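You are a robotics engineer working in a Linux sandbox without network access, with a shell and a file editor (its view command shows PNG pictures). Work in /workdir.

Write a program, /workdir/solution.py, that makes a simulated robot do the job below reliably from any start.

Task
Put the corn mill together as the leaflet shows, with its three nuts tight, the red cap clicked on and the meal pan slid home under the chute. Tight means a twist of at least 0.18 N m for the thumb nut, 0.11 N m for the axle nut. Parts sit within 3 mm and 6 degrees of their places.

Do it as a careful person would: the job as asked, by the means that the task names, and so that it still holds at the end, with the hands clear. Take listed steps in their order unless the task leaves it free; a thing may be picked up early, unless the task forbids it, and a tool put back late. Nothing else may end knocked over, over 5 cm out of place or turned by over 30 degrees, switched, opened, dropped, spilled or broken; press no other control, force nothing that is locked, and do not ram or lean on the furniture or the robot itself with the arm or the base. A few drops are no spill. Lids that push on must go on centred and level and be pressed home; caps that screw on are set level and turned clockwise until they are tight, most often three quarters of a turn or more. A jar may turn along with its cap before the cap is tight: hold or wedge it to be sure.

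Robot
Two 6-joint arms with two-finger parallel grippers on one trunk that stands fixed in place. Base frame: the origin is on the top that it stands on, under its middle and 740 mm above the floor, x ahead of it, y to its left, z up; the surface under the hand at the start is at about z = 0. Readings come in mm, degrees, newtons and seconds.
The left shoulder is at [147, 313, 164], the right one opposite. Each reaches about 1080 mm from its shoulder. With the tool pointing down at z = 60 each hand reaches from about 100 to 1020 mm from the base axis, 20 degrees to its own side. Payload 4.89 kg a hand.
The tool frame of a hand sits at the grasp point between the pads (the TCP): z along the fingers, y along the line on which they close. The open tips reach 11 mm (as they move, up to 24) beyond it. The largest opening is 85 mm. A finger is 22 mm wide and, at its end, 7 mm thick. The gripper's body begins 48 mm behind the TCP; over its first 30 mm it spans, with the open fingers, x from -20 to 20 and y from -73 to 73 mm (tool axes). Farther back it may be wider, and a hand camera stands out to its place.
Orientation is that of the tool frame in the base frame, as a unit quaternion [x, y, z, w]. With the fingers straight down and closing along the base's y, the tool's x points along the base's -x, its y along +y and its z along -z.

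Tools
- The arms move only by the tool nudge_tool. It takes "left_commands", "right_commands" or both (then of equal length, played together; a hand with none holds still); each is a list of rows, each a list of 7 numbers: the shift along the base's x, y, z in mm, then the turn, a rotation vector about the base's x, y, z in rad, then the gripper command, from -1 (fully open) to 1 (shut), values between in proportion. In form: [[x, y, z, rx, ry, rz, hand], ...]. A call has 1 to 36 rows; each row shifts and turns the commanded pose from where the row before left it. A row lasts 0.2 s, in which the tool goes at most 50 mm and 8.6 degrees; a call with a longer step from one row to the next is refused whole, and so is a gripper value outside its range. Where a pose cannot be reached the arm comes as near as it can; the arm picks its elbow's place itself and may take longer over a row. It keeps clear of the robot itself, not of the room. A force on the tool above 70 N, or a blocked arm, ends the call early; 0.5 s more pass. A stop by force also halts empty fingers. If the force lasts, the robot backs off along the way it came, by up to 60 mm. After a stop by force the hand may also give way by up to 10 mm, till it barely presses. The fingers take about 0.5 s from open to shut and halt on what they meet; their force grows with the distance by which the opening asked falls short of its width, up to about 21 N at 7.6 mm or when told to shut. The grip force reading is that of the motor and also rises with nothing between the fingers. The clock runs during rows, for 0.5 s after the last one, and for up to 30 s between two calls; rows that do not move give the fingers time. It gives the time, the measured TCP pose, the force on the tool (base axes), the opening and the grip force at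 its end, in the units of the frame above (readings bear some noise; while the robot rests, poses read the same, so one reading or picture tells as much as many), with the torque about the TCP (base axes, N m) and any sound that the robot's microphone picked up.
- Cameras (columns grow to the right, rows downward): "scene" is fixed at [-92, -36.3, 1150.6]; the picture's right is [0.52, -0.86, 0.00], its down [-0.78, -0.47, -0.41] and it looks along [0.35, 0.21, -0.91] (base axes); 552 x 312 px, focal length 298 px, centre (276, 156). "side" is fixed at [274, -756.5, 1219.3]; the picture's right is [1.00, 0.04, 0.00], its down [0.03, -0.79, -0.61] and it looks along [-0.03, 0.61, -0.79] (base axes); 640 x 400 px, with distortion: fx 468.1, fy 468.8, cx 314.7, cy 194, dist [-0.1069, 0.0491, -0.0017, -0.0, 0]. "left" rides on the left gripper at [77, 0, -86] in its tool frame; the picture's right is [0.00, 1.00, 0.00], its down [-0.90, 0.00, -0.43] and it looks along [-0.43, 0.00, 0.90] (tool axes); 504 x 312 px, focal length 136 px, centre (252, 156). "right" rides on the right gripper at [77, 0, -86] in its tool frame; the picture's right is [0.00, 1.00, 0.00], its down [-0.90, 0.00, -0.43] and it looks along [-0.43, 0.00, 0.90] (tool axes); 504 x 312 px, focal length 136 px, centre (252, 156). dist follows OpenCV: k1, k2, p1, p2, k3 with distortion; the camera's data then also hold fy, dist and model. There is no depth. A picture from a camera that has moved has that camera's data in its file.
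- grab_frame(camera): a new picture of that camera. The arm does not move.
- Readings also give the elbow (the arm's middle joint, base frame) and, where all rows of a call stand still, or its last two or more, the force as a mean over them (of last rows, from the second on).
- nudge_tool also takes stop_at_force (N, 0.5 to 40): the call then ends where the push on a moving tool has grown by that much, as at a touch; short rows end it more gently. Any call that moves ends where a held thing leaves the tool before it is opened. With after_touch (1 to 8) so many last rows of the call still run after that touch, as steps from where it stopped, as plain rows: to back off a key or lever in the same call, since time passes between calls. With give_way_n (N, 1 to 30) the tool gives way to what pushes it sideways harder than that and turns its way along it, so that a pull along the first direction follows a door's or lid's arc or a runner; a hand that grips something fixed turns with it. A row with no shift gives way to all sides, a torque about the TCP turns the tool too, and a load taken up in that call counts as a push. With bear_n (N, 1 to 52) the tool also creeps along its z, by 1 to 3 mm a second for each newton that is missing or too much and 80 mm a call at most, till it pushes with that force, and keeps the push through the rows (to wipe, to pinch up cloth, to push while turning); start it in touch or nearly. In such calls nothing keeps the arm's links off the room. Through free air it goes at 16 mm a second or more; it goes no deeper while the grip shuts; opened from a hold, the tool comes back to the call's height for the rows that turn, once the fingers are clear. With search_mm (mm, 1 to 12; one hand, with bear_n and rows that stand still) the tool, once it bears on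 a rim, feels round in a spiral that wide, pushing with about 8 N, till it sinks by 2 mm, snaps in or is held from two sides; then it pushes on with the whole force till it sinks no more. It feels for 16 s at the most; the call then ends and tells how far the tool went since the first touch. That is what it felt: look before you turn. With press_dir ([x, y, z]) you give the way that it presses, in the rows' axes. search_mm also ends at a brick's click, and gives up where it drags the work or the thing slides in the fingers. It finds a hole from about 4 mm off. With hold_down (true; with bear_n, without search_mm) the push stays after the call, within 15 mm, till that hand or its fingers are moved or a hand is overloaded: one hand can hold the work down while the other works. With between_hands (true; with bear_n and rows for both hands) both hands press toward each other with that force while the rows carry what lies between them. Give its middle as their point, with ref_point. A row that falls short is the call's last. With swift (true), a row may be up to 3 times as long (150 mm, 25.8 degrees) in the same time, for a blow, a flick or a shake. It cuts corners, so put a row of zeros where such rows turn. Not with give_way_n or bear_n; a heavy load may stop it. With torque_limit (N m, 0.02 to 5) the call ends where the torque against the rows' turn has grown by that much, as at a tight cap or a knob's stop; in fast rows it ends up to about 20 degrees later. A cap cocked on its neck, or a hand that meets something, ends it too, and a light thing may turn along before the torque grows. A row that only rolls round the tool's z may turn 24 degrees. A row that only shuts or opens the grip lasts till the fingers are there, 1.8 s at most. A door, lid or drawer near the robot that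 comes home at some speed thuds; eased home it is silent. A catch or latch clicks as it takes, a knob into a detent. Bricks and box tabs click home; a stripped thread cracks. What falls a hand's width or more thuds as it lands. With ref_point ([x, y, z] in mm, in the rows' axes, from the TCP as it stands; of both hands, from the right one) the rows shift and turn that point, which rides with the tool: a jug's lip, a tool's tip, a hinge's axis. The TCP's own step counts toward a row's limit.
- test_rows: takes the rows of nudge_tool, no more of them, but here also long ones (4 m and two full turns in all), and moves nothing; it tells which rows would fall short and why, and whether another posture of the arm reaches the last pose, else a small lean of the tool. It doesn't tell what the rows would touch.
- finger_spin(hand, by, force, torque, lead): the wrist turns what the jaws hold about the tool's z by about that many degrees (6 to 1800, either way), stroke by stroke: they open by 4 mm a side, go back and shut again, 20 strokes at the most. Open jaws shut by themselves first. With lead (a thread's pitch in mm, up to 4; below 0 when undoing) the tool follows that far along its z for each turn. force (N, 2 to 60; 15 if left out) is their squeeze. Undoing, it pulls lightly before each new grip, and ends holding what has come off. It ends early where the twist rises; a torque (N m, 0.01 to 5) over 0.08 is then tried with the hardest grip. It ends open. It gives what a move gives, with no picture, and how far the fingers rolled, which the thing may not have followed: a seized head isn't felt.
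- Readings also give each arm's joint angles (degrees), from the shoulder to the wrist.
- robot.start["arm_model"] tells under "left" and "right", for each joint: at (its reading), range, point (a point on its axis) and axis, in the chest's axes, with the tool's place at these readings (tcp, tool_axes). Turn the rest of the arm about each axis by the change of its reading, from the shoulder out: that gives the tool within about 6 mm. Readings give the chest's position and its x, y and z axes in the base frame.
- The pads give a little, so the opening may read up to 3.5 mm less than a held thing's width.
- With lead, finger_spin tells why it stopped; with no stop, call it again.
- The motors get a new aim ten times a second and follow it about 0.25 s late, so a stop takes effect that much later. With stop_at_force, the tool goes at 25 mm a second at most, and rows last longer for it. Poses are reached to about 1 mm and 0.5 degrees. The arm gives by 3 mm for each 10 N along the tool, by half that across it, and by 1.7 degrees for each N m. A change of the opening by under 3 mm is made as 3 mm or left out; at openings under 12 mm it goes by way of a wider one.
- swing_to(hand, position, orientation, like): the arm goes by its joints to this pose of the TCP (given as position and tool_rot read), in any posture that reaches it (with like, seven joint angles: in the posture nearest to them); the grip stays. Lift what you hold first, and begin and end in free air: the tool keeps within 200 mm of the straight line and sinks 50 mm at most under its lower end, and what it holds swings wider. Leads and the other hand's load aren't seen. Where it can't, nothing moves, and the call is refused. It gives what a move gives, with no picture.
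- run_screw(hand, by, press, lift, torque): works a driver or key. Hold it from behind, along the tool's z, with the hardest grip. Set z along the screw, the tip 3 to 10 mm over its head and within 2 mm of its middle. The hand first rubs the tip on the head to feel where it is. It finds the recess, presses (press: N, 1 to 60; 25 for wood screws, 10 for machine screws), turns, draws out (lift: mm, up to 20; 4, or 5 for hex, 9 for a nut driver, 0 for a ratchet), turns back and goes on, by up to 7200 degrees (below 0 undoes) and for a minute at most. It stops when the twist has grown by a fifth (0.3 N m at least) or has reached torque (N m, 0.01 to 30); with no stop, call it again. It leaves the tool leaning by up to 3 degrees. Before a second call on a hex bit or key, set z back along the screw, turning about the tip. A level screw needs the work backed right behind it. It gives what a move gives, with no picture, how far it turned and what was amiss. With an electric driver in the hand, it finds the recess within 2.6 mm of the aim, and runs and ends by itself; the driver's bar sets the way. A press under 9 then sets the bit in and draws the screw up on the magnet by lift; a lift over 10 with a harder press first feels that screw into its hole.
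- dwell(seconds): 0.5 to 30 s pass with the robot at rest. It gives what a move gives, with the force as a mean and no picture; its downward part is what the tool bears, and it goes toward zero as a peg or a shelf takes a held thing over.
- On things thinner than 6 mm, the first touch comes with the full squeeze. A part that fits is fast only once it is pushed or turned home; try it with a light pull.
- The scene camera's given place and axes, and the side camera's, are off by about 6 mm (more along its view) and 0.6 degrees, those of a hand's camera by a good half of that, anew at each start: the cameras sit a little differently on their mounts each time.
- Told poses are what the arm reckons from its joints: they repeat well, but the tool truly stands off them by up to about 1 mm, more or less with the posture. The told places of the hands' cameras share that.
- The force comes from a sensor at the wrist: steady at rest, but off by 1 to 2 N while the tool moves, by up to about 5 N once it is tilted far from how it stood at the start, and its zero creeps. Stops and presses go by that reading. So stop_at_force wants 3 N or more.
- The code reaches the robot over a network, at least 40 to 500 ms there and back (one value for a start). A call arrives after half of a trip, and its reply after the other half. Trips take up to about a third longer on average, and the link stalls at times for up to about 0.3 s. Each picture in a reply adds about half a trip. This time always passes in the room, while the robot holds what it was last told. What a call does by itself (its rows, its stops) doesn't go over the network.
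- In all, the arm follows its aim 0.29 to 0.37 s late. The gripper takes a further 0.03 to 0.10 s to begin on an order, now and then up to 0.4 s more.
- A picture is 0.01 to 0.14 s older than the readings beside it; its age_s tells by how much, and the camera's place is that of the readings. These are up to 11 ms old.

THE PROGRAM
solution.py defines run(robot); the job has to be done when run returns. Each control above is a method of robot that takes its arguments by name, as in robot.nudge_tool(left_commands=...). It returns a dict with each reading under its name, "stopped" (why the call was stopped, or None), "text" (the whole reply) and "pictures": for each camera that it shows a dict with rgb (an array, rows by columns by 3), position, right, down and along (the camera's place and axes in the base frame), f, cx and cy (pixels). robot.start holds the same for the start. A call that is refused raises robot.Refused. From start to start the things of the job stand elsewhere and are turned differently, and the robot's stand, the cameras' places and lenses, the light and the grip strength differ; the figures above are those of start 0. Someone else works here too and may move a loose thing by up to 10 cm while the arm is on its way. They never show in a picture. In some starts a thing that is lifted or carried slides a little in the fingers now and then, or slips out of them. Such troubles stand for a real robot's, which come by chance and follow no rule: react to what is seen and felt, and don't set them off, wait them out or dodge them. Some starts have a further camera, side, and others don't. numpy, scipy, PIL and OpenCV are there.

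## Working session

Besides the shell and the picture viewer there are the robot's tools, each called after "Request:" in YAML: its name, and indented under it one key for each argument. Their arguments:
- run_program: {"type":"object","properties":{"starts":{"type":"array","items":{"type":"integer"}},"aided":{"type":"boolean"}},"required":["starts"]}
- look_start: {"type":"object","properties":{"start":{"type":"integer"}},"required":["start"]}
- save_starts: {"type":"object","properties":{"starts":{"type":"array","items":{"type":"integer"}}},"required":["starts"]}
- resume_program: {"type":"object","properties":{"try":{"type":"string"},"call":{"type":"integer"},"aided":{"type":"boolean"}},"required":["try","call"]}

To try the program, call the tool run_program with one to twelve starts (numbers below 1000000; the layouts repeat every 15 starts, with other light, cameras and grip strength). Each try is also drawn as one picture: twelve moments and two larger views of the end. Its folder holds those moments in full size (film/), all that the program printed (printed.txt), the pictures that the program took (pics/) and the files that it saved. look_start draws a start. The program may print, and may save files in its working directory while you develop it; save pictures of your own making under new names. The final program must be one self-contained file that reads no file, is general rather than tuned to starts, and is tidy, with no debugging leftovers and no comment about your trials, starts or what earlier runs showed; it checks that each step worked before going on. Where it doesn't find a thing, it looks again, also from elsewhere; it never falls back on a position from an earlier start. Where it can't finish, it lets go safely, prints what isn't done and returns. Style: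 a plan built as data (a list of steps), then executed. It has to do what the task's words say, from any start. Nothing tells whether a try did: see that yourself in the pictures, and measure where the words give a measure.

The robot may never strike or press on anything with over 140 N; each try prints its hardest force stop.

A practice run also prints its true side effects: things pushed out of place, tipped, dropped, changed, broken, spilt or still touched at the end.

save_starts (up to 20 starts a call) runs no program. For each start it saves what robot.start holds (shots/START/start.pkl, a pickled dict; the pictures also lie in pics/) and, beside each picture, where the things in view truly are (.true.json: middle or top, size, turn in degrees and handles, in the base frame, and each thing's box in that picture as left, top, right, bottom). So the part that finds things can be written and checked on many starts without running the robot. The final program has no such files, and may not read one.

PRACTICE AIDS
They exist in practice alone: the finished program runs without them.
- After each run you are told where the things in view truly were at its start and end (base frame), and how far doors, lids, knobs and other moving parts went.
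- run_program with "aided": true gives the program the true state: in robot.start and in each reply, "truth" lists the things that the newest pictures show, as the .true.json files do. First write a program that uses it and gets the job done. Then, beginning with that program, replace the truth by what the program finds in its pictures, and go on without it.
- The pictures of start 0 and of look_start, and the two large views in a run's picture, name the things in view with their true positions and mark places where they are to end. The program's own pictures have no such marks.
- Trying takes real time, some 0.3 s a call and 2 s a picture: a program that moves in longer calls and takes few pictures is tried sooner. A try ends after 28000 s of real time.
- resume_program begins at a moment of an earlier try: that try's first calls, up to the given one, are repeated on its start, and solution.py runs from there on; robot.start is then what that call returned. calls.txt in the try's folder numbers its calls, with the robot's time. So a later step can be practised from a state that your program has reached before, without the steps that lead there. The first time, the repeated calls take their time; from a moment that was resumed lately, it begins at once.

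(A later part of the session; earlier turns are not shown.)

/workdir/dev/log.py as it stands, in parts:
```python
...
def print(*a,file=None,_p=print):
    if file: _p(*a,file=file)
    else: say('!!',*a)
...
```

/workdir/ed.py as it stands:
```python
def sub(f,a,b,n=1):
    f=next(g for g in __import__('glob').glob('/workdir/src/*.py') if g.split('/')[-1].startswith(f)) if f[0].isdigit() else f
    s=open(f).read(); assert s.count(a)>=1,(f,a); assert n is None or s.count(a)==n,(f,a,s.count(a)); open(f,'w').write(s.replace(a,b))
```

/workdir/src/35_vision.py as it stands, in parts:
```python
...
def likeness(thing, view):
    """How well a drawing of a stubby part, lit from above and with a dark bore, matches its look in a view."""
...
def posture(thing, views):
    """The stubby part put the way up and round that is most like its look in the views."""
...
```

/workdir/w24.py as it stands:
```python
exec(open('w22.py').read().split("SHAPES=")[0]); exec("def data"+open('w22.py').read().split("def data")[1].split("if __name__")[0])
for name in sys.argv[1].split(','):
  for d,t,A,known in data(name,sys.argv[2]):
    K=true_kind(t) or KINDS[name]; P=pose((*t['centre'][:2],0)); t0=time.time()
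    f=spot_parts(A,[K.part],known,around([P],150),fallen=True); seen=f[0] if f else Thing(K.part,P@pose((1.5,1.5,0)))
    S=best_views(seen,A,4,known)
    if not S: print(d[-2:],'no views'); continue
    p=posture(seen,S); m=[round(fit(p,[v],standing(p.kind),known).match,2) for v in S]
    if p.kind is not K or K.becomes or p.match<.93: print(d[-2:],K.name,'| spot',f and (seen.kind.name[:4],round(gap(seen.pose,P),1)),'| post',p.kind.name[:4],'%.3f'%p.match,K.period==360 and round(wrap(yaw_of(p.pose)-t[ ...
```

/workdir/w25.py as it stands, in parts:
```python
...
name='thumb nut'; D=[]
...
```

View /workdir/v/w25.png

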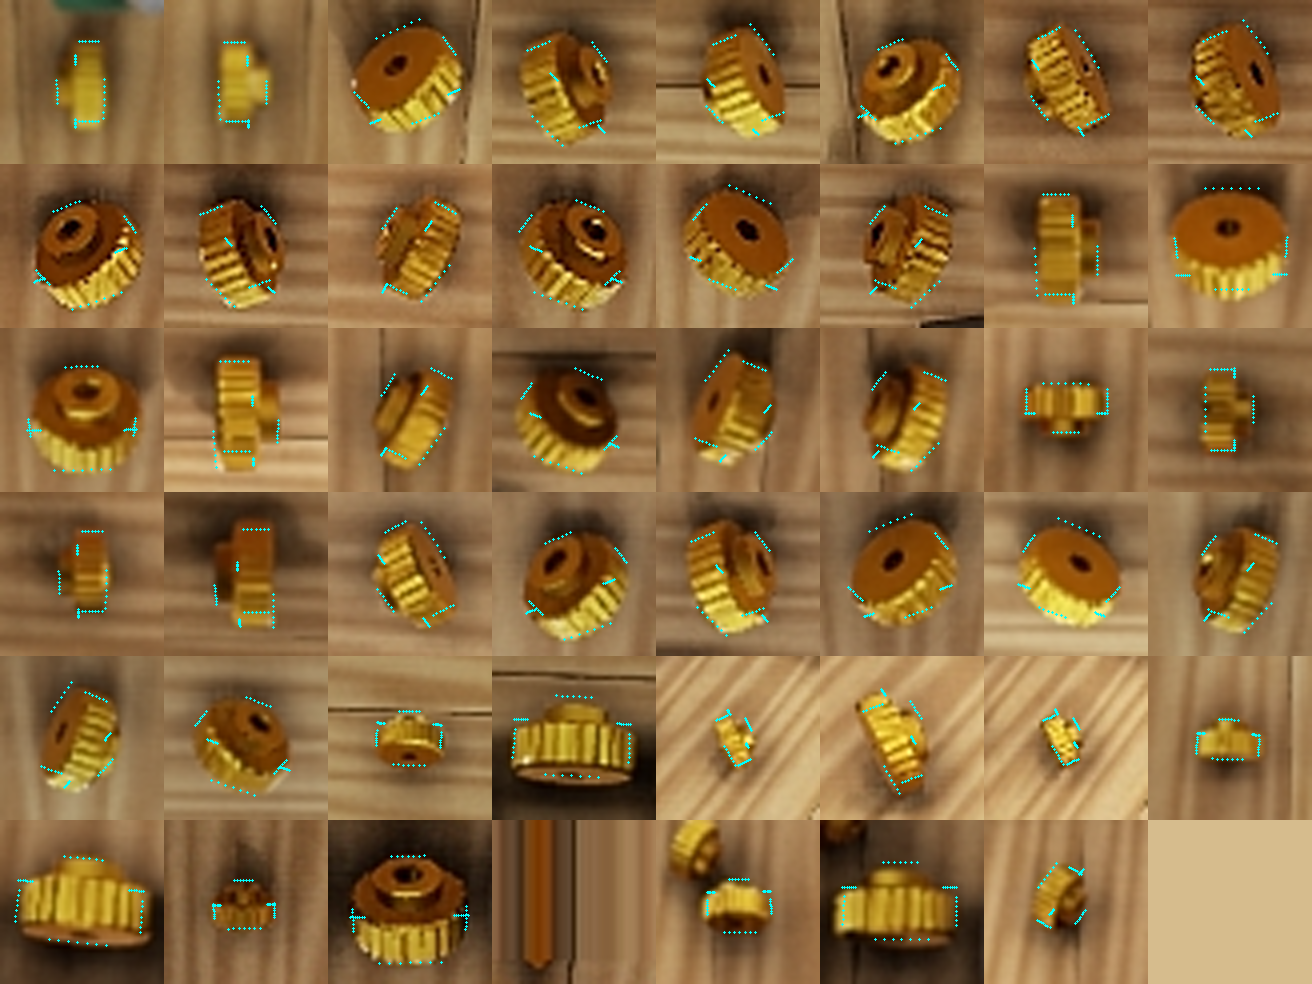

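```bash
cd /workdir && cat src/30_arm.py src/32_grasp.py; cat build.py; awk 'length>130' src/*.py | wc -l; awk 'length>120' src/*.py | wc -l
```

```text
# ---------------------------------------------------------------- the robot's shape

SIDES = {"left": 1, "right": -1}
OTHER = {"left": "right", "right": "left"}
JOINT_LOW = np.array([-165, -90, 8, -60, 12, -170])
JOINT_HIGH = np.array([165, 105, 160, 268, 165, 170])
UPPER_ARM, FOREARM, ARM_OFFSET, WRIST_LINK, TOOL_LENGTH = 425, 392, 134, 100, 242
FULL_OPENING, PAD_HALF_WIDTH = 85.0, 11.0
CAMERA_AT = np.array([77.0, 0, -86])
STAND = [drum(55, 0, 45), block(-115, 55, -22, 22, 45, 105)]
BASES = [drum(68, 0, 70, (60, y), top=80) for y in (420, -420)]
POLE = np.array([-15.0, 0, 100]), np.array([-220.0, 0, 800])
LINK_MARGIN, HAND_MARGIN, STAND_MARGIN, SHOULDER_PADDING = 25.0, 20.0, 10.0, 8.0


def tip_reach(opening):
    """How far the finger tips lie beyond the TCP."""
    return np.sqrt(57.5 ** 2 - (opening / 2 - 5.5) ** 2) - 33


def hand_balls(opening):
    """The gripper as balls (x, y, z, radius) in the tool frame; the pads come first."""
    tip, half = tip_reach(opening), opening / 2
    signs = list(itertools.product((1, -1), repeat=2))
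    balls = [(5 * i, j * (half + 6.3), tip - z, 6.3) for i, j in signs for z in (6.3, 15, 24, 33)]
    links = (((half + 21, tip - 48), (55 + 0.06 * opening, -62 - 0.22 * opening), 10, 9.5),
             ((half + 8, tip - 44), (14, -78), 11, 8))
    for start, end, x, radius in links:
        balls += [(i * x, j * y, z, radius) for i, j in signs for y, z in np.linspace(start, end, 4)]
    balls += [(0, y, z, 19) for y, z in ((-10, -65), (10, -65), (-22, -82), (22, -82), (-45, -82), (45, -82))]
    balls += [(24 * np.cos(a), 24 * np.sin(a), -105, 15) for a in np.arange(8) * np.pi / 4]
    balls += [(-40, j * 8, -96 + i * 8, 14) for i, j in signs]
    balls += [(82 + i * 9, j * 9, -95 - i * 4, 15) for i, j in signs]
    return np.array(balls + [(52, 0, -110, 10), (0, 0, -135, 39)], float)


PAD_BALLS = 16


def skeleton(side, joints):
    """The points and axes of an arm for rows of joint angles, and its tool poses."""
    j1, j2, j3, j4, j5, j6 = np.radians(np.atleast_2d(joints)).T[..., None]
    sign, zero = SIDES[side], np.zeros_like(j1)
    ahead = np.hstack([np.cos(j1), -sign * np.sin(j1), zero])
    inward = np.hstack([-np.sin(j1), -sign * np.cos(j1), zero])

    def leaning(angle):
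        return np.sin(angle) * ahead + np.cos(angle) * UP

    base = np.array([60.0, 420 * sign, 164]) + zero
    elbow = base + 7 * inward + UPPER_ARM * leaning(j2)
    wrist1 = elbow + FOREARM * leaning(j2 + j3)
    wrist2 = wrist1 + (ARM_OFFSET - 7) * inward
    link = leaning(j2 + j3 - j4 + np.pi / 2)
    wrist3 = wrist2 + WRIST_LINK * link
    z = np.cos(j5) * inward + np.sin(j5) * leaning(j2 + j3 - j4 + np.pi)
    x = -np.cos(j6) * link + sign * np.sin(j6) * np.cross(z, link)
    tool = np.tile(np.eye(4), (len(z), 1, 1))
    tool[:, :3] = np.stack([x, np.cross(z, x), z, wrist3 + TOOL_LENGTH * z], -1)
    return dict(base=base, inward=inward, upper=leaning(j2), elbow=elbow, wrist1=wrist1,
                wrist2=wrist2, wrist3=wrist3, link=link, z=z, tool=tool)


def joints_for(side, tools):
    """The elbow-up joint angles for tool poses; NaN where there are none in range."""
    tools = np.asarray(tools).reshape(-1, 4, 4)
    sign, x, z = SIDES[side], tools[:, :3, 0], tools[:, :3, 2]
    wrist = tools[:, :3, 3] - TOOL_LENGTH * z - [60, 420 * sign, 164]
    with np.errstate(invalid="ignore"):
        heading = np.arctan2(wrist[:, 1], wrist[:, 0]) + sign * np.arcsin(ARM_OFFSET / length(wrist[:, :2]))
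        ahead = np.stack([np.cos(heading), np.sin(heading), 0 * heading], -1)
        inward = sign * np.cross(ahead, UP)
        link = unit(sign * np.cross(inward, z))
        wrist = wrist - WRIST_LINK * link
        out, up = (wrist * ahead).sum(1), wrist[:, 2]
        j3 = np.arccos((out ** 2 + up ** 2 - UPPER_ARM ** 2 - FOREARM ** 2) / (2 * UPPER_ARM * FOREARM))
        j2 = np.arctan2(out, up) - np.arctan2(FOREARM * np.sin(j3), UPPER_ARM + FOREARM * np.cos(j3))
        j4 = j2 + j3 + np.pi / 2 - np.arctan2((link * ahead).sum(1), link[:, 2])
        j5 = np.arccos((z * inward).sum(1))
        j6 = np.arctan2(sign * (np.cross(z, link) * x).sum(1), -(link * x).sum(1))
        joints = np.degrees(np.stack([-sign * heading, j2, j3, j4, j5, j6], -1))
        joints[~((joints > JOINT_LOW) & (joints < JOINT_HIGH)).all(1)] = np.nan
    return joints


def limbs(bones):
    """An arm's links as capsules (start, end, radius): those at its shoulder, then the outer ones."""
    base, inward, elbow = bones["base"], bones["inward"], bones["elbow"]
    shoulder, w1, w2, w3 = base + 138 * inward, bones["wrist1"], bones["wrist2"], bones["wrist3"]
    inner = [(base - 164 * UP, base, 60), (base + 15 * inward, shoulder, 69), (shoulder, shoulder + 60 * bones["upper"], 66),
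             (shoulder, shoulder + UPPER_ARM * bones["upper"], 53)]
    outer = [(elbow + 25 * inward, elbow + 146 * inward, 66), (elbow, w1, 40), (w1 - 15 * inward, w2, 40),
             (w2 - 20 * bones["link"], w3, 40), (w3 - 20 * bones["z"], w3 + 97 * bones["z"], 40)]
    return inner, outer


def balls_along(capsules):
    """Capsules as rows of balls, one row for each posture."""
    rows = []
    for a, b, radius in capsules:
        count = int(length(b - a).max() / (0.8 * radius)) + 2
        centres = np.linspace(a, b, count, axis=1)
        rows.append(np.concatenate([centres, np.full_like(centres[..., :1], radius)], -1))
    return np.concatenate(rows, 1)


def balls_at(tools, balls):
    """Balls given in the tool frame, for each tool pose."""
    centres = np.einsum("nij,kj->nki", tools[:, :3, :3], balls[:, :3]) + tools[:, None, :3, 3]
    return np.concatenate([centres, np.broadcast_to(balls[:, 3:], centres[..., :1].shape)], -1)


def whole_arm(side, joints):
    """One posture of an arm with its hand, as capsules."""
    bones = skeleton(side, joints)
    hand = [((0, -40, -60), (0, 40, -60), 40), ((0, -45, -10), (0, 45, -10), 30), ((-30, 0, -100), (80, 0, -95), 28)]
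    hand = [(carry(bones["tool"][0], a), carry(bones["tool"][0], b), radius) for a, b, radius in hand]
    inner, outer = limbs(bones)
    return [(a[0], b[0], radius) for a, b, radius in inner + outer] + hand


# ---------------------------------------------------------------- keeping clear

ROOM = np.array([[-420, -860], [790, 860]])
JOINT_COST = np.array([1, 1, 1, 0.5, 0.5, 0.3])
TRAVEL_HEIGHT = 150.0


@dataclass
class Space:
    """What one arm has to keep clear of: the table, the things on it and the robot itself."""
    side: str
    things: list
    other_joints: np.ndarray

    def clearance(self, joints, opening, load=None):
        """The room to spare for each posture, negative where it collides; load is balls in the tool frame."""
        spare = np.full(len(joints), -np.inf)
        valid = np.isfinite(joints).all(1)
        if not valid.any():
            return spare
        bones = skeleton(self.side, joints[valid])
        inner, outer = limbs(bones)
        gripper = hand_balls(opening)
        own = gripper if load is None else np.vstack([gripper, load])
        hand = balls_at(bones["tool"], own)
        front = np.concatenate([hand, balls_along(outer[2:])], 1)
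        shoulder = balls_along(inner[1:])
        balls = np.concatenate([front, balls_along(outer[:2]), shoulder], 1)
        centres, radii = balls[..., :3], balls[..., 3]
        order = np.arange(balls.shape[1])
        is_hand, is_shoulder = order < len(own), order >= balls.shape[1] - shoulder.shape[1]
        kept = radii + np.select([order < len(gripper), is_hand], [HAND_MARGIN, 0], LINK_MARGIN)
        body = [off_segment(group[..., :3], a[:, None], b[:, None]) - kept[:, :group.shape[1]] - radius
                for group, capsules in ((front, inner), (hand, outer[:2])) for a, b, radius in capsules]
        body += [off_segment(centres, a, b) - kept - radius
                 for a, b, radius in whole_arm(OTHER[self.side], self.other_joints) + [(*POLE, 25)]]
        body += [depth_off(STAND, centres) - radii - STAND_MARGIN, depth_off(BASES, front[..., :3]) - kept[:, :front.shape[1]]]
        least = np.min([room.min(1) for room in body], 0)
        least = np.where(least < 0, least, 2 * least + 4)
        walls = np.minimum(centres[..., :2] - ROOM[0], ROOM[1] - centres[..., :2]).min(-1) - radii
        least = np.minimum(least, np.minimum(walls.min(1), (centres[..., 2] - radii)[:, PAD_BALLS:].min(1) - 4))
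        kept = radii + np.select([is_hand, is_shoulder], [0, -SHOULDER_PADDING], 8)
        for thing in self.things:
            local = carry(inverse(thing.pose), centres)
            near = length(local) < thing.kind.extent + radii + 60
            room = np.full(radii.shape, 50.0)
            room[near] = depth_off(thing.kind.solids, local[near]) - kept[near] - thing.doubt
            least = np.minimum(least, np.where(is_shoulder & (room > 0), 50, room).min(1))
        spare[valid] = least
        return spare

    def room_at(self, tools, opening, load=None):
        return self.clearance(joints_for(self.side, tools), opening, load)

    def sweep(self, start, goal):
        """Joint angles from start to goal, in steps that a row can make."""
        tools = skeleton(self.side, np.linspace(start, goal, 25))["tool"]
        shift = length(np.diff(tools[:, :3, 3], axis=0)).max() / 42
        turn = max(np.degrees(length(turn_between(a, b))) for a, b in zip(tools, tools[1:])) / 7.5
        return np.linspace(start, goal, int(24 * max(shift, turn)) + 2)

    def route(self, start, goal, opening, load=None, berth=20.0):
        """Tool poses of a free path between two postures, by way of others if need be; None if there is none."""
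        if length(goal - start) < 1:
            return []
        ends = self.clearance(np.array([start, goal]), opening, load)
        if ends[1] < -3:
            return None
        floor = min(skeleton(self.side, [start, goal])["tool"][:, 2, 3].min(), TRAVEL_HEIGHT) - 5
        known = {}

        def leg(i, j):
            if (i, j) not in known:
                steps = self.sweep(stops[i], stops[j])
                fine = np.linspace(stops[i], stops[j], 2 * len(steps) - 1)
                tools = skeleton(self.side, fine)["tool"]
                away = length(tools[:, None, :3, 3] - end_points)
                wanted = np.minimum(ends - 2 + berth / 130 * away, berth).min(1)
                free = tools[:, 2, 3].min() > floor and (self.clearance(fine, opening, load) > wanted).all()
                known[i, j] = steps[1:] if free else None
            return known[i, j]

        end_tools = skeleton(self.side, [start, goal])["tool"]
        end_points = end_tools[:, :3, 3]
        stops = [start, goal]
        for end, tool in zip((start, goal), end_tools):
            for rise in (40, 100, 180):
                stops += [joints_for(self.side, raised(tool, rise))[0], joints_for(self.side, tool @ pose((0, 0, -rise)))[0]]
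            for (out, z), share in itertools.product(((280, 380), (400, 200), (400, 330), (560, 330)), (0, 0.5)):
                stop = posture(self.side, 0, out, z)
                stop[[0, 5]] = (end + share * (start + goal - 2 * end))[[0, 5]]
                stops.append(stop)
        usable = 2 + np.flatnonzero(self.clearance(np.array(stops[2:]), opening, load) > 5)
        chains = [(0, *via, 1) for count in range(3) for via in itertools.permutations(usable, count)]
        chains.sort(key=lambda chain: sum(length((stops[i] - stops[j]) * JOINT_COST) + 5 for i, j in zip(chain, chain[1:])))
        for chain in chains:
            pairs = list(zip(chain, chain[1:]))
            if all(leg(*pair) is not None for pair in pairs[:1] + pairs[:0:-1]):
                return skeleton(self.side, np.vstack([leg(*pair) for pair in pairs]))["tool"]
        return self.route(start, goal, opening, load, 5.0) if berth > 5 else None


def posture(side, heading, out, z):
    """The joint angles with the tool down, that far out along a heading (positive outward) and that high."""
    sign = SIDES[side]
    joints = joints_for(side, pose((60 + out, (420 - ARM_OFFSET) * sign, z), 0, 180))[0]
    joints[0] = -heading
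    return joints


def robot_balls(side, joints, other_joints, opening):
    """What of the robot may stand in one hand camera's picture, as balls: its body and arms, then that hand's fingers."""
    balls = [[(0, 0, 20, 52), (20, 0, 75, 42), (-40, 0, 75, 42), (-90, 0, 75, 42)]]
    balls.append(balls_along([(POLE[0][None], POLE[1][None], 25)])[0])
    balls.append(balls_along([(a[None], b[None], radius) for a, b, radius in whole_arm(OTHER[side], other_joints)])[0])
    bones, fingers = skeleton(side, joints), hand_balls(opening)
    inner, outer = limbs(bones)
    return np.vstack([*balls, balls_along(inner + outer[:2])[0]]), balls_at(bones["tool"], fingers[fingers[:, 2] > -90])[0]


# ---------------------------------------------------------------- choosing a grasp

FINGER_ROOM, BACKING = 7.0, 110.0
TILTS = (0, -10, 10, -17, 17, -24, 24, -32, 32, -40, 40)
RIGHTING_TILTS = (45, -45, 32, -32, 58, -58)
PARKS = ((45, 400), (10, 400), (90, 280), (160, 280))


def parked(side, heading=45, out=400):
    return posture(side, heading, out, 380)


def grasps(kind, tilt=0.0):
    """Tool poses in a part's frame; a hand that leans by tilt, about the line on which it closes, grips near the middle."""
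    hold, side, slope = kind.hold, 1 if tilt >= 0 else -1, np.radians(abs(tilt))
    tool = pose(pitch=180 + tilt)
    lowest = carry(tool, (-side * PAD_HALF_WIDTH, 0, tip_reach(hold.width)))
    overhang = min((PAD_HALF_WIDTH + (4 if tilt and kind.height <= 20 else 0)) * np.cos(slope), min(kind.height / 3, 5) / max(np.tan(slope), 1e-6))
    tool = shifted(tool, (side * overhang, 0, hold.low) - lowest)
    spots = hold.spots
    if tilt:
        nearest = min(abs(x) for x, _ in spots)
        spots = sorted({(x, (yaw + turn) % 360) for x, yaw in spots for turn in (0, 180) if abs(x) == nearest})
    return np.array([pose((x, 0, 0), yaw) @ tool for x, yaw in spots])


def open_width(kind):
    return kind.hold.width + 2 * FINGER_ROOM


def alike(kind, frame):
    """The poses in which a part looks as it does in this one."""
    return np.array([frame @ pose(yaw=yaw) for yaw in np.arange(0, 360, kind.period or 15)])


def room_along(space, tools, shifts, opening):
    """The least room over the shifts, for an array of tool poses."""
    single, where = np.unique(tools.reshape(-1, 16).round(3) + 0.0, axis=0, return_inverse=True)
    single, room = single.reshape(-1, 4, 4), np.full(len(single), np.inf)
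    for by in shifts:
        free = room > 0
        room[free] = np.minimum(room[free], space.room_at(shifted(single[free], by), opening))
    return room[where.ravel()].reshape(tools.shape[:-2])


def rises(top):
    return [(0, 0, z) for z in np.linspace(0, top, int(top / 35) + 2)]


def room_over(space, tools, opening):
    """The room for leaving tool poses of one lean straight up (first row) and backward along the tool's axis (second row)."""
    straight = room_along(space, tools, rises(70), opening)
    if lean_of(tools[0]) > 175:
        return np.array([straight, straight])
    backed = [space.room_at(tools @ pose((0, 0, -back)), opening) for back in np.linspace(0, BACKING, 5)]
    return np.array([straight, np.min(backed, 0)])


def hover(space, tool, opening):
    """The free pose from which a hand comes to a tool pose.

    It lies straight over it, up to the height that clears every loose part, unless a leaning hand has more room along its axis.
    """
    straight, backward = room_over(space, tool[None], opening)[:, 0]
    if min(backward, 10) > max(straight, -2):
        return tool @ pose((0, 0, -BACKING))
    poses = np.array([raised(tool, rise) for rise in np.linspace(0, max(TRAVEL_HEIGHT - tool[2, 3], 70), 8)])
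    return poses[np.flatnonzero(space.room_at(poses, opening) > 0).max(initial=3)]


def toward(start, goal, rise):
    """The pose that lies so much higher than start, on the straight way to a higher goal."""
    way = goal[:3, 3] - start[:3, 3]
    return shifted(start, way * rise / way[2]) if way[2] > rise else raised(start, rise)


@dataclass
class Carry:
    """A way to move a part: by which arm, with the other in which posture, by which grasp and to where."""
    thing: Thing
    side: str
    park: np.ndarray
    grasp: np.ndarray
    goal: np.ndarray
    worth: float

    def likeness(self, other):
        """From 0 for another part or arm to 1 for much the same grasp."""
        if self.thing.kind is not other.thing.kind or self.side != other.side:
            return 0.0
        same_lean = abs(lean_of(self.grasp) - lean_of(other.grasp)) < 1
        return 1.0 if same_lean and np.degrees(length(turn_between(self.grasp, other.grasp))) < 40 else 0.3


def carries(thing, things, joints, goals, shifts, tilt=0.0, all_round=False):
    """The ways to take a part to one of the goals, which it nears by the shifts.

    With all_round, the hand needs room at every goal that its wrist can turn to.
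    """
    kind, choices, found = thing.kind, grasps(thing.kind, tilt), []
    for side, (heading, out) in itertools.product(SIDES, PARKS):
        park = parked(OTHER[side], heading, out)
        space = Space(side, [other for other in things if other is not thing], park)
        at_part = room_over(space, thing.pose @ choices, open_width(kind)).max(0)
        usable, at_part = choices[at_part > 0], at_part[at_part > 0]
        if not len(usable):
            continue
        at_goal = room_along(space, goals[:, None] @ usable, shifts, open_width(kind))
        if all_round:
            at_goal = np.minimum(at_goal, np.where(np.isfinite(at_goal), at_goal, np.inf).min(0))
        start = joints_for(side, thing.pose @ usable)
        end = joints_for(side, goals[:, None] @ usable).reshape(*at_goal.shape, 6)
        effort = (length((start - joints[side]) * JOINT_COST) + length((end - start) * JOINT_COST)
                  + length((park - joints[OTHER[side]]) * JOINT_COST) + 10 * np.maximum(start[:, 1] - 35, 0))
        worth = np.minimum(at_part, 10) + np.minimum(at_goal, 10) / 2 - effort / 100
        worth = np.where(at_goal > 0, worth, -np.inf)
        found += [Carry(thing, side, park, grasp, goals[column.argmax()], column.max())
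                  for grasp, column in zip(usable, worth.T) if column.max() > -np.inf]
    return found
"""build.py [dev files...]: solution.py = src/*.py (+ dev files)"""
import glob,sys
s=''.join(open(f).read() for f in sorted(glob.glob('/workdir/src/*.py')))
for f in sys.argv[1:]: s+='\n\n'+open(f).read()
open('/workdir/solution.py','w').write(s); compile(s,'solution.py','exec'); print(len(s.splitlines()),'lines')
14
58
```

```bash
cd /workdir && python - <<'E'
from ed import sub
sub('35','def likeness(thing, view)','def resemblance(thing, view)')
sub('35','[likeness(choice, view)','[resemblance(choice, view)')
sub('35','def posture(thing, views)','def way_up(thing, views)')
sub('50','placed := posture(seen','placed := way_up(seen')
E
sed -i 's/posture(seen/way_up(seen/' w24.py; sed -i 's/likeness(/resemblance(/g' w25.py
cat > lint.py <<'E'
import ast,re,glob,collections,builtins,symtable
s=''.join(open(f).read() for f in sorted(glob.glob('/workdir/src/*.py'))); t=ast.parse(s); names=[]
for n in t.body:
    if isinstance(n,(ast.FunctionDef,ast.ClassDef)): names.append(n.name)
    if isinstance(n,ast.Assign): names+=[x.id for g in n.targets for x in ast.walk(g) if isinstance(x,ast.Name)]
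    if isinstance(n,(ast.Import,ast.ImportFrom)): names+=[a.asname or a.name for a in n.names]
print('dups',[k for k,c in collections.Counter(names).items() if c>1])
used={x.id for x in ast.walk(t) if isinstance(x,ast.Name) and isinstance(x.ctx,ast.Load)}
print('unused',[n for n in names if n not in used])
attrs={x.attr for x in ast.walk(t) if isinstance(x,ast.Attribute) and isinstance(x.ctx,ast.Load)}
print('unused methods',[m.name for c in t.body if isinstance(c,ast.ClassDef) for m in c.body if isinstance(m,ast.FunctionDef) and m.name not in attrs and m.name[0]!='_'])
print('unused attrs',{x.attr for x in ast.walk(t) if isinstance(x,ast.Attribute) and isinstance(x.ctx,ast.Store)}-attrs)
def walk(tb):
    for y in tb.get_symbols():
        if y.is_global() and y.is_referenced() and y.get_name() not in names and not hasattr(builtins,y.get_name()): print('undefined',y.get_name(),tb.get_name())
    for c in tb.get_children(): walk(c)
walk(symtable.symtable(s,'s','exec'))
for f in ast.walk(t):
    if isinstance(f,ast.FunctionDef):
        L={x.id for x in ast.walk(f) if isinstance(x,ast.Name) and isinstance(x.ctx,ast.Load)}
        S={x.id for x in ast.walk(f) if isinstance(x,ast.Name) and isinstance(x.ctx,ast.Store)}|{a.arg for a in f.args.args}
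        if S-L-{'_','self'}: print('unused local',f.name,S-L-{'_','self'})
        if S&set(names): print('shadow',f.name,S&set(names))
E
python lint.py; grep -n '.\{121,\}' src/*.py | sed 's/^src\///; s/_[a-z]*\.py//'
```

```text
dups []
unused ['wrap', 'run']
unused methods ['force']
unused attrs set()
undefined step top
undefined y top
20:33:        rows.append(edge_rows(np.linspace(a + trim * along, b - trim * along, count), (along[1], -along[0]), z, tint, shows))
20:51:    return np.vstack([sides(ends, z, tint, shows, trim=1.2) for ends in ([(x0, -half), (x1, -half)], [(x1, half), (x0, half)])])
20:56:    return np.vstack([band(x0, x1, 0.97 * radius, axis - shows * radius / 4, tint, shows) for shows in (FAR_SIDE, NEAR_SIDE)])
20:66:    return np.vstack([sides(way * np.array([(start, -14), (102, -14), (102, 14), (start, 14)]), z, tint) for way in (1, -1)])
20:108:    """Something seen: how well it matched, how far it may lie from where it was seen, and whether it may have toppled."""
20:119:             block(-69, -40, -14, 14, 50, 69), drum(4, 63, 186), *(block(-14, 14, way * 42, way * 102, 64, 80) for way in (1, -1)),
20:122:             *(sides(way * np.array([(13.5, 50), (13.5, 101.3), (-13.5, 101.3), (-13.5, 50)]), 80, GREEN) for way in (1, -1)),
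20:127:PAN = Kind("meal pan", 180, Hold(56, 14, ((-18, 0), (18, 180), (-12, 0), (12, 180), (0, 0), (0, 180))), [block(-33, 33, -28, 28, 0, 32)],
20:155:              circle(18.5, 20.5, GREEN, at=(-60, 0), arc=(35, 325)), circle(12.5, 9, GREEN, at=(PIN_SPAN, 0), arc=(-130, 130)),
20:157:AXLE_NUT = Kind("axle nut", 0, Hold(34, 5), [drum(17, 0, 20)], [circle(16.1, 19.4, DARK), circle(16.4, 1, DARK, NEAR_SIDE)])
20:159:CAP = Kind("grip cap", 0, Hold(18, 3), [drum(9, 0, 11), drum(7, 11, 14)], [circle(9, 11, RED), circle(8.5, 0.5, RED, NEAR_SIDE)])
20:167:                [block(-half, half, -radius, radius, 0, 2 * radius)], edges, becomes=kind, turn=pose((-half, 0, radius), pitch=90))
20:179:                     [*(band(x, x + 32, 8, 18.4 - 0.07 * x, PALE) for x in (-46, -14, 18)), sides([(50, -8), (50, 8)], 16, PALE, ALL_ROUND),
20:184:FALLEN_GRIP = lying(GRIP, 180, 0, [flanks(13, -18, 18, 13.5, WOOD), *(butt(11.5, x, 13.5, WOOD, [FAR_SIDE]) for x in (-20, 20))])
20:185:FALLEN_NUT = lying(THUMB_NUT, 360, 4, [flanks(13.6, -1.5, 7.5, 14, YELLOW), butt(13.6, 7.5, 14, YELLOW), butt(8, -7.5, 14, YELLOW),
20:186:                                       *(sides([(-1.5, y), (-1.5, y - 3)], 22, YELLOW, ALL_ROUND, trim=0) for y in (13, -10))])
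20:188:UPTURNED_NUT = upturned(FALLEN_NUT, -3, [circle(13.6, 8.5, YELLOW), round_hole(3.2, 15), circle(13, 0.7, YELLOW, NEAR_SIDE)])
30:92:    inner = [(base - 164 * UP, base, 60), (base + 15 * inward, shoulder, 69), (shoulder, shoulder + 60 * bones["upper"], 66),
30:160:        body += [depth_off(STAND, centres) - radii - STAND_MARGIN, depth_off(BASES, front[..., :3]) - kept[:, :front.shape[1]]]
30:211:                stops += [joints_for(self.side, raised(tool, rise))[0], joints_for(self.side, tool @ pose((0, 0, -rise)))[0]]
30:218:        chains.sort(key=lambda chain: sum(length((stops[i] - stops[j]) * JOINT_COST) + 5 for i, j in zip(chain, chain[1:])))
30:235:    """What of the robot may stand in one hand camera's picture, as balls: its body and arms, then that hand's fingers."""
30:241:    return np.vstack([*balls, balls_along(inner + outer[:2])[0]]), balls_at(bones["tool"], fingers[fingers[:, 2] > -90])[0]
32:16:    """Tool poses in a part's frame; a hand that leans by tilt, about the line on which it closes, grips near the middle."""
32:20:    overhang = min((PAD_HALF_WIDTH + (4 if tilt and kind.height <= 20 else 0)) * np.cos(slope), min(kind.height / 3, 5) / max(np.tan(slope), 1e-6))
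32:53:    """The room for leaving tool poses of one lean straight up (first row) and backward along the tool's axis (second row)."""
32:64:    It lies straight over it, up to the height that clears every loose part, unless a leaning hand has more room along its axis.
35:23:        self.told[:3, :3] = Rotation.from_matrix(np.array([picture[axis] for axis in ("right", "down", "along")]).T).as_matrix()
35:24:        self.lens = np.array([[picture["f"], 0, picture["cx"] - 0.5], [0, picture["f"], picture["cy"] - 0.5], [0, 0, 1]])
35:98:        """The points, how far (px) the picture's edge lies outside each, its contrast, and px per mm of a point's shift."""
35:107:        colours, tints = view.colours(pixels[:, None] + offsets[:, None] * across[:, None]), self.edges[:, 5].astype(int)
35:108:        profile = np.where(tints[:, None] == NOT_BLACK, tinted(colours, NOT_BLACK), np.einsum("nsc,nc->ns", colours, TINTS[tints]))
35:113:        offset = offsets[best] + np.clip(0.125 * (after - before) / np.maximum(2 * peak - before - after, 1e-6), -0.25, 0.25)
35:200:                                         view.lens @ inverse(view.frame)[:3] @ grid, self.size, flags=cv2.INTER_LINEAR | cv2.WARP_INVERSE_MAP)
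35:213:        x, y, width, height, _ = max(cv2.connectedComponentsWithStats(wide)[2][1:], key=lambda patch: patch[cv2.CC_STAT_AREA])
35:230:                    cells = np.round((group[:, :2] - way * inset * group[:, 3:5]) @ turned / self.cell).astype(int) + half
35:232:                    score = score + cv2.filter2D(amount + np.float32(unseen) * ~seen, -1, kernel, borderType=cv2.BORDER_REPLICATE)
35:233:                scores.append(np.clip(score, 0, 1) ** (len(group) / len(edges)) if span < 60 else score * len(group) / len(edges))
35:251:        rims = [np.c_[(x, y) + np.sign(ring.round(3)) * (half_x, half_y) + (r + 2) * ring, np.full(12, z)] for r, z in ((r0, z0), (r1, z1))]
35:273:    """The best matches for a list of kinds, in the room that the known things leave; with fallen, also for them lying."""
35:283:        if guess.match > FOUND and guess.kind.part in wanted and not any(crowd(guess, thing) for thing in [*found, *known]):
40:61:        return "fall short" not in self.call("test_rows", **{f"{self.side}_commands": self.commands(self.aim, poses)})["text"]
50:6:SURVEY = [(400, 130, 300, 0, 0), (170, 150, 300, 0, 10), (250, 350, 300, 0, 20), (430, 420, 300, 0, 0), (230, 580, 300, 0, 25)]
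50:7:FURTHER = [(100, 620, 300, 60, 20), (400, 600, 300, 0, 0), (560, 330, 340, 180, 0), (330, 250, 280, 90, 0), (120, 220, 280, 0, 25),
50:73:        return View(picture, self.cameras[side], *robot_balls(side, arm.joints, self.arms[OTHER[side]].joints, arm.width))
50:127:        """Gets both arms ready for a plan; returns the path to over its part, or None if the robot would not go down to it."""
50:136:        """Takes the hand over a part by the best plan, shunning those like ones that came to nothing; None if none works."""
50:187:        """Finds how the hand's camera sits and where the mill is for this arm; returns views of its side of the table."""
50:266:            if thing is not target and (gap(thing.pose, target.pose) > 220 or EdgeSight(view, thing, others).share < 0.9):
50:272:                found = spot_parts([view], [thing.kind], others, around([thing.pose], MOVED_BY + thing.kind.radius, self.table))
60:86:    seen = fit(Thing(kind, shifted(held, slide * pads[:3, 2])), [view], (0.3, 0.2, freedom, 0, swing, 0.3), reach=5, pivot=pads)
60:196:    """Takes a fallen part with the hand leaning one way and sets it down leaning the other; says whether it found a way."""
60:218:                     if room_over(Space(plan.side, [thing], plan.park), (part.pose @ plan.grasp)[None], open_width(kind)).max() <= 0]
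70:179:    """Opens the fingers round the nut, winds the wrist back and grips again; returns the twist that reads with no load."""
70:191:    """Turns on by small steps, never back, till the nut bears its twist with some to spare; returns the most that it bore."""
70:232:    """Shuts the fingers on the crank's grip for a moment, which points the crank straight ahead; returns the pose over the cap."""
70:237:    over = overs[np.argmin(np.where(room_along(cell.space(side), raised(overs, -32), rises(50), arm.opening) > 0, effort, np.inf))]
80:36:        plan = cell.choose([plan for part in parts if part.kind is step.kind for plan in plans_for(part, cell.things)], shifts[-1])
```

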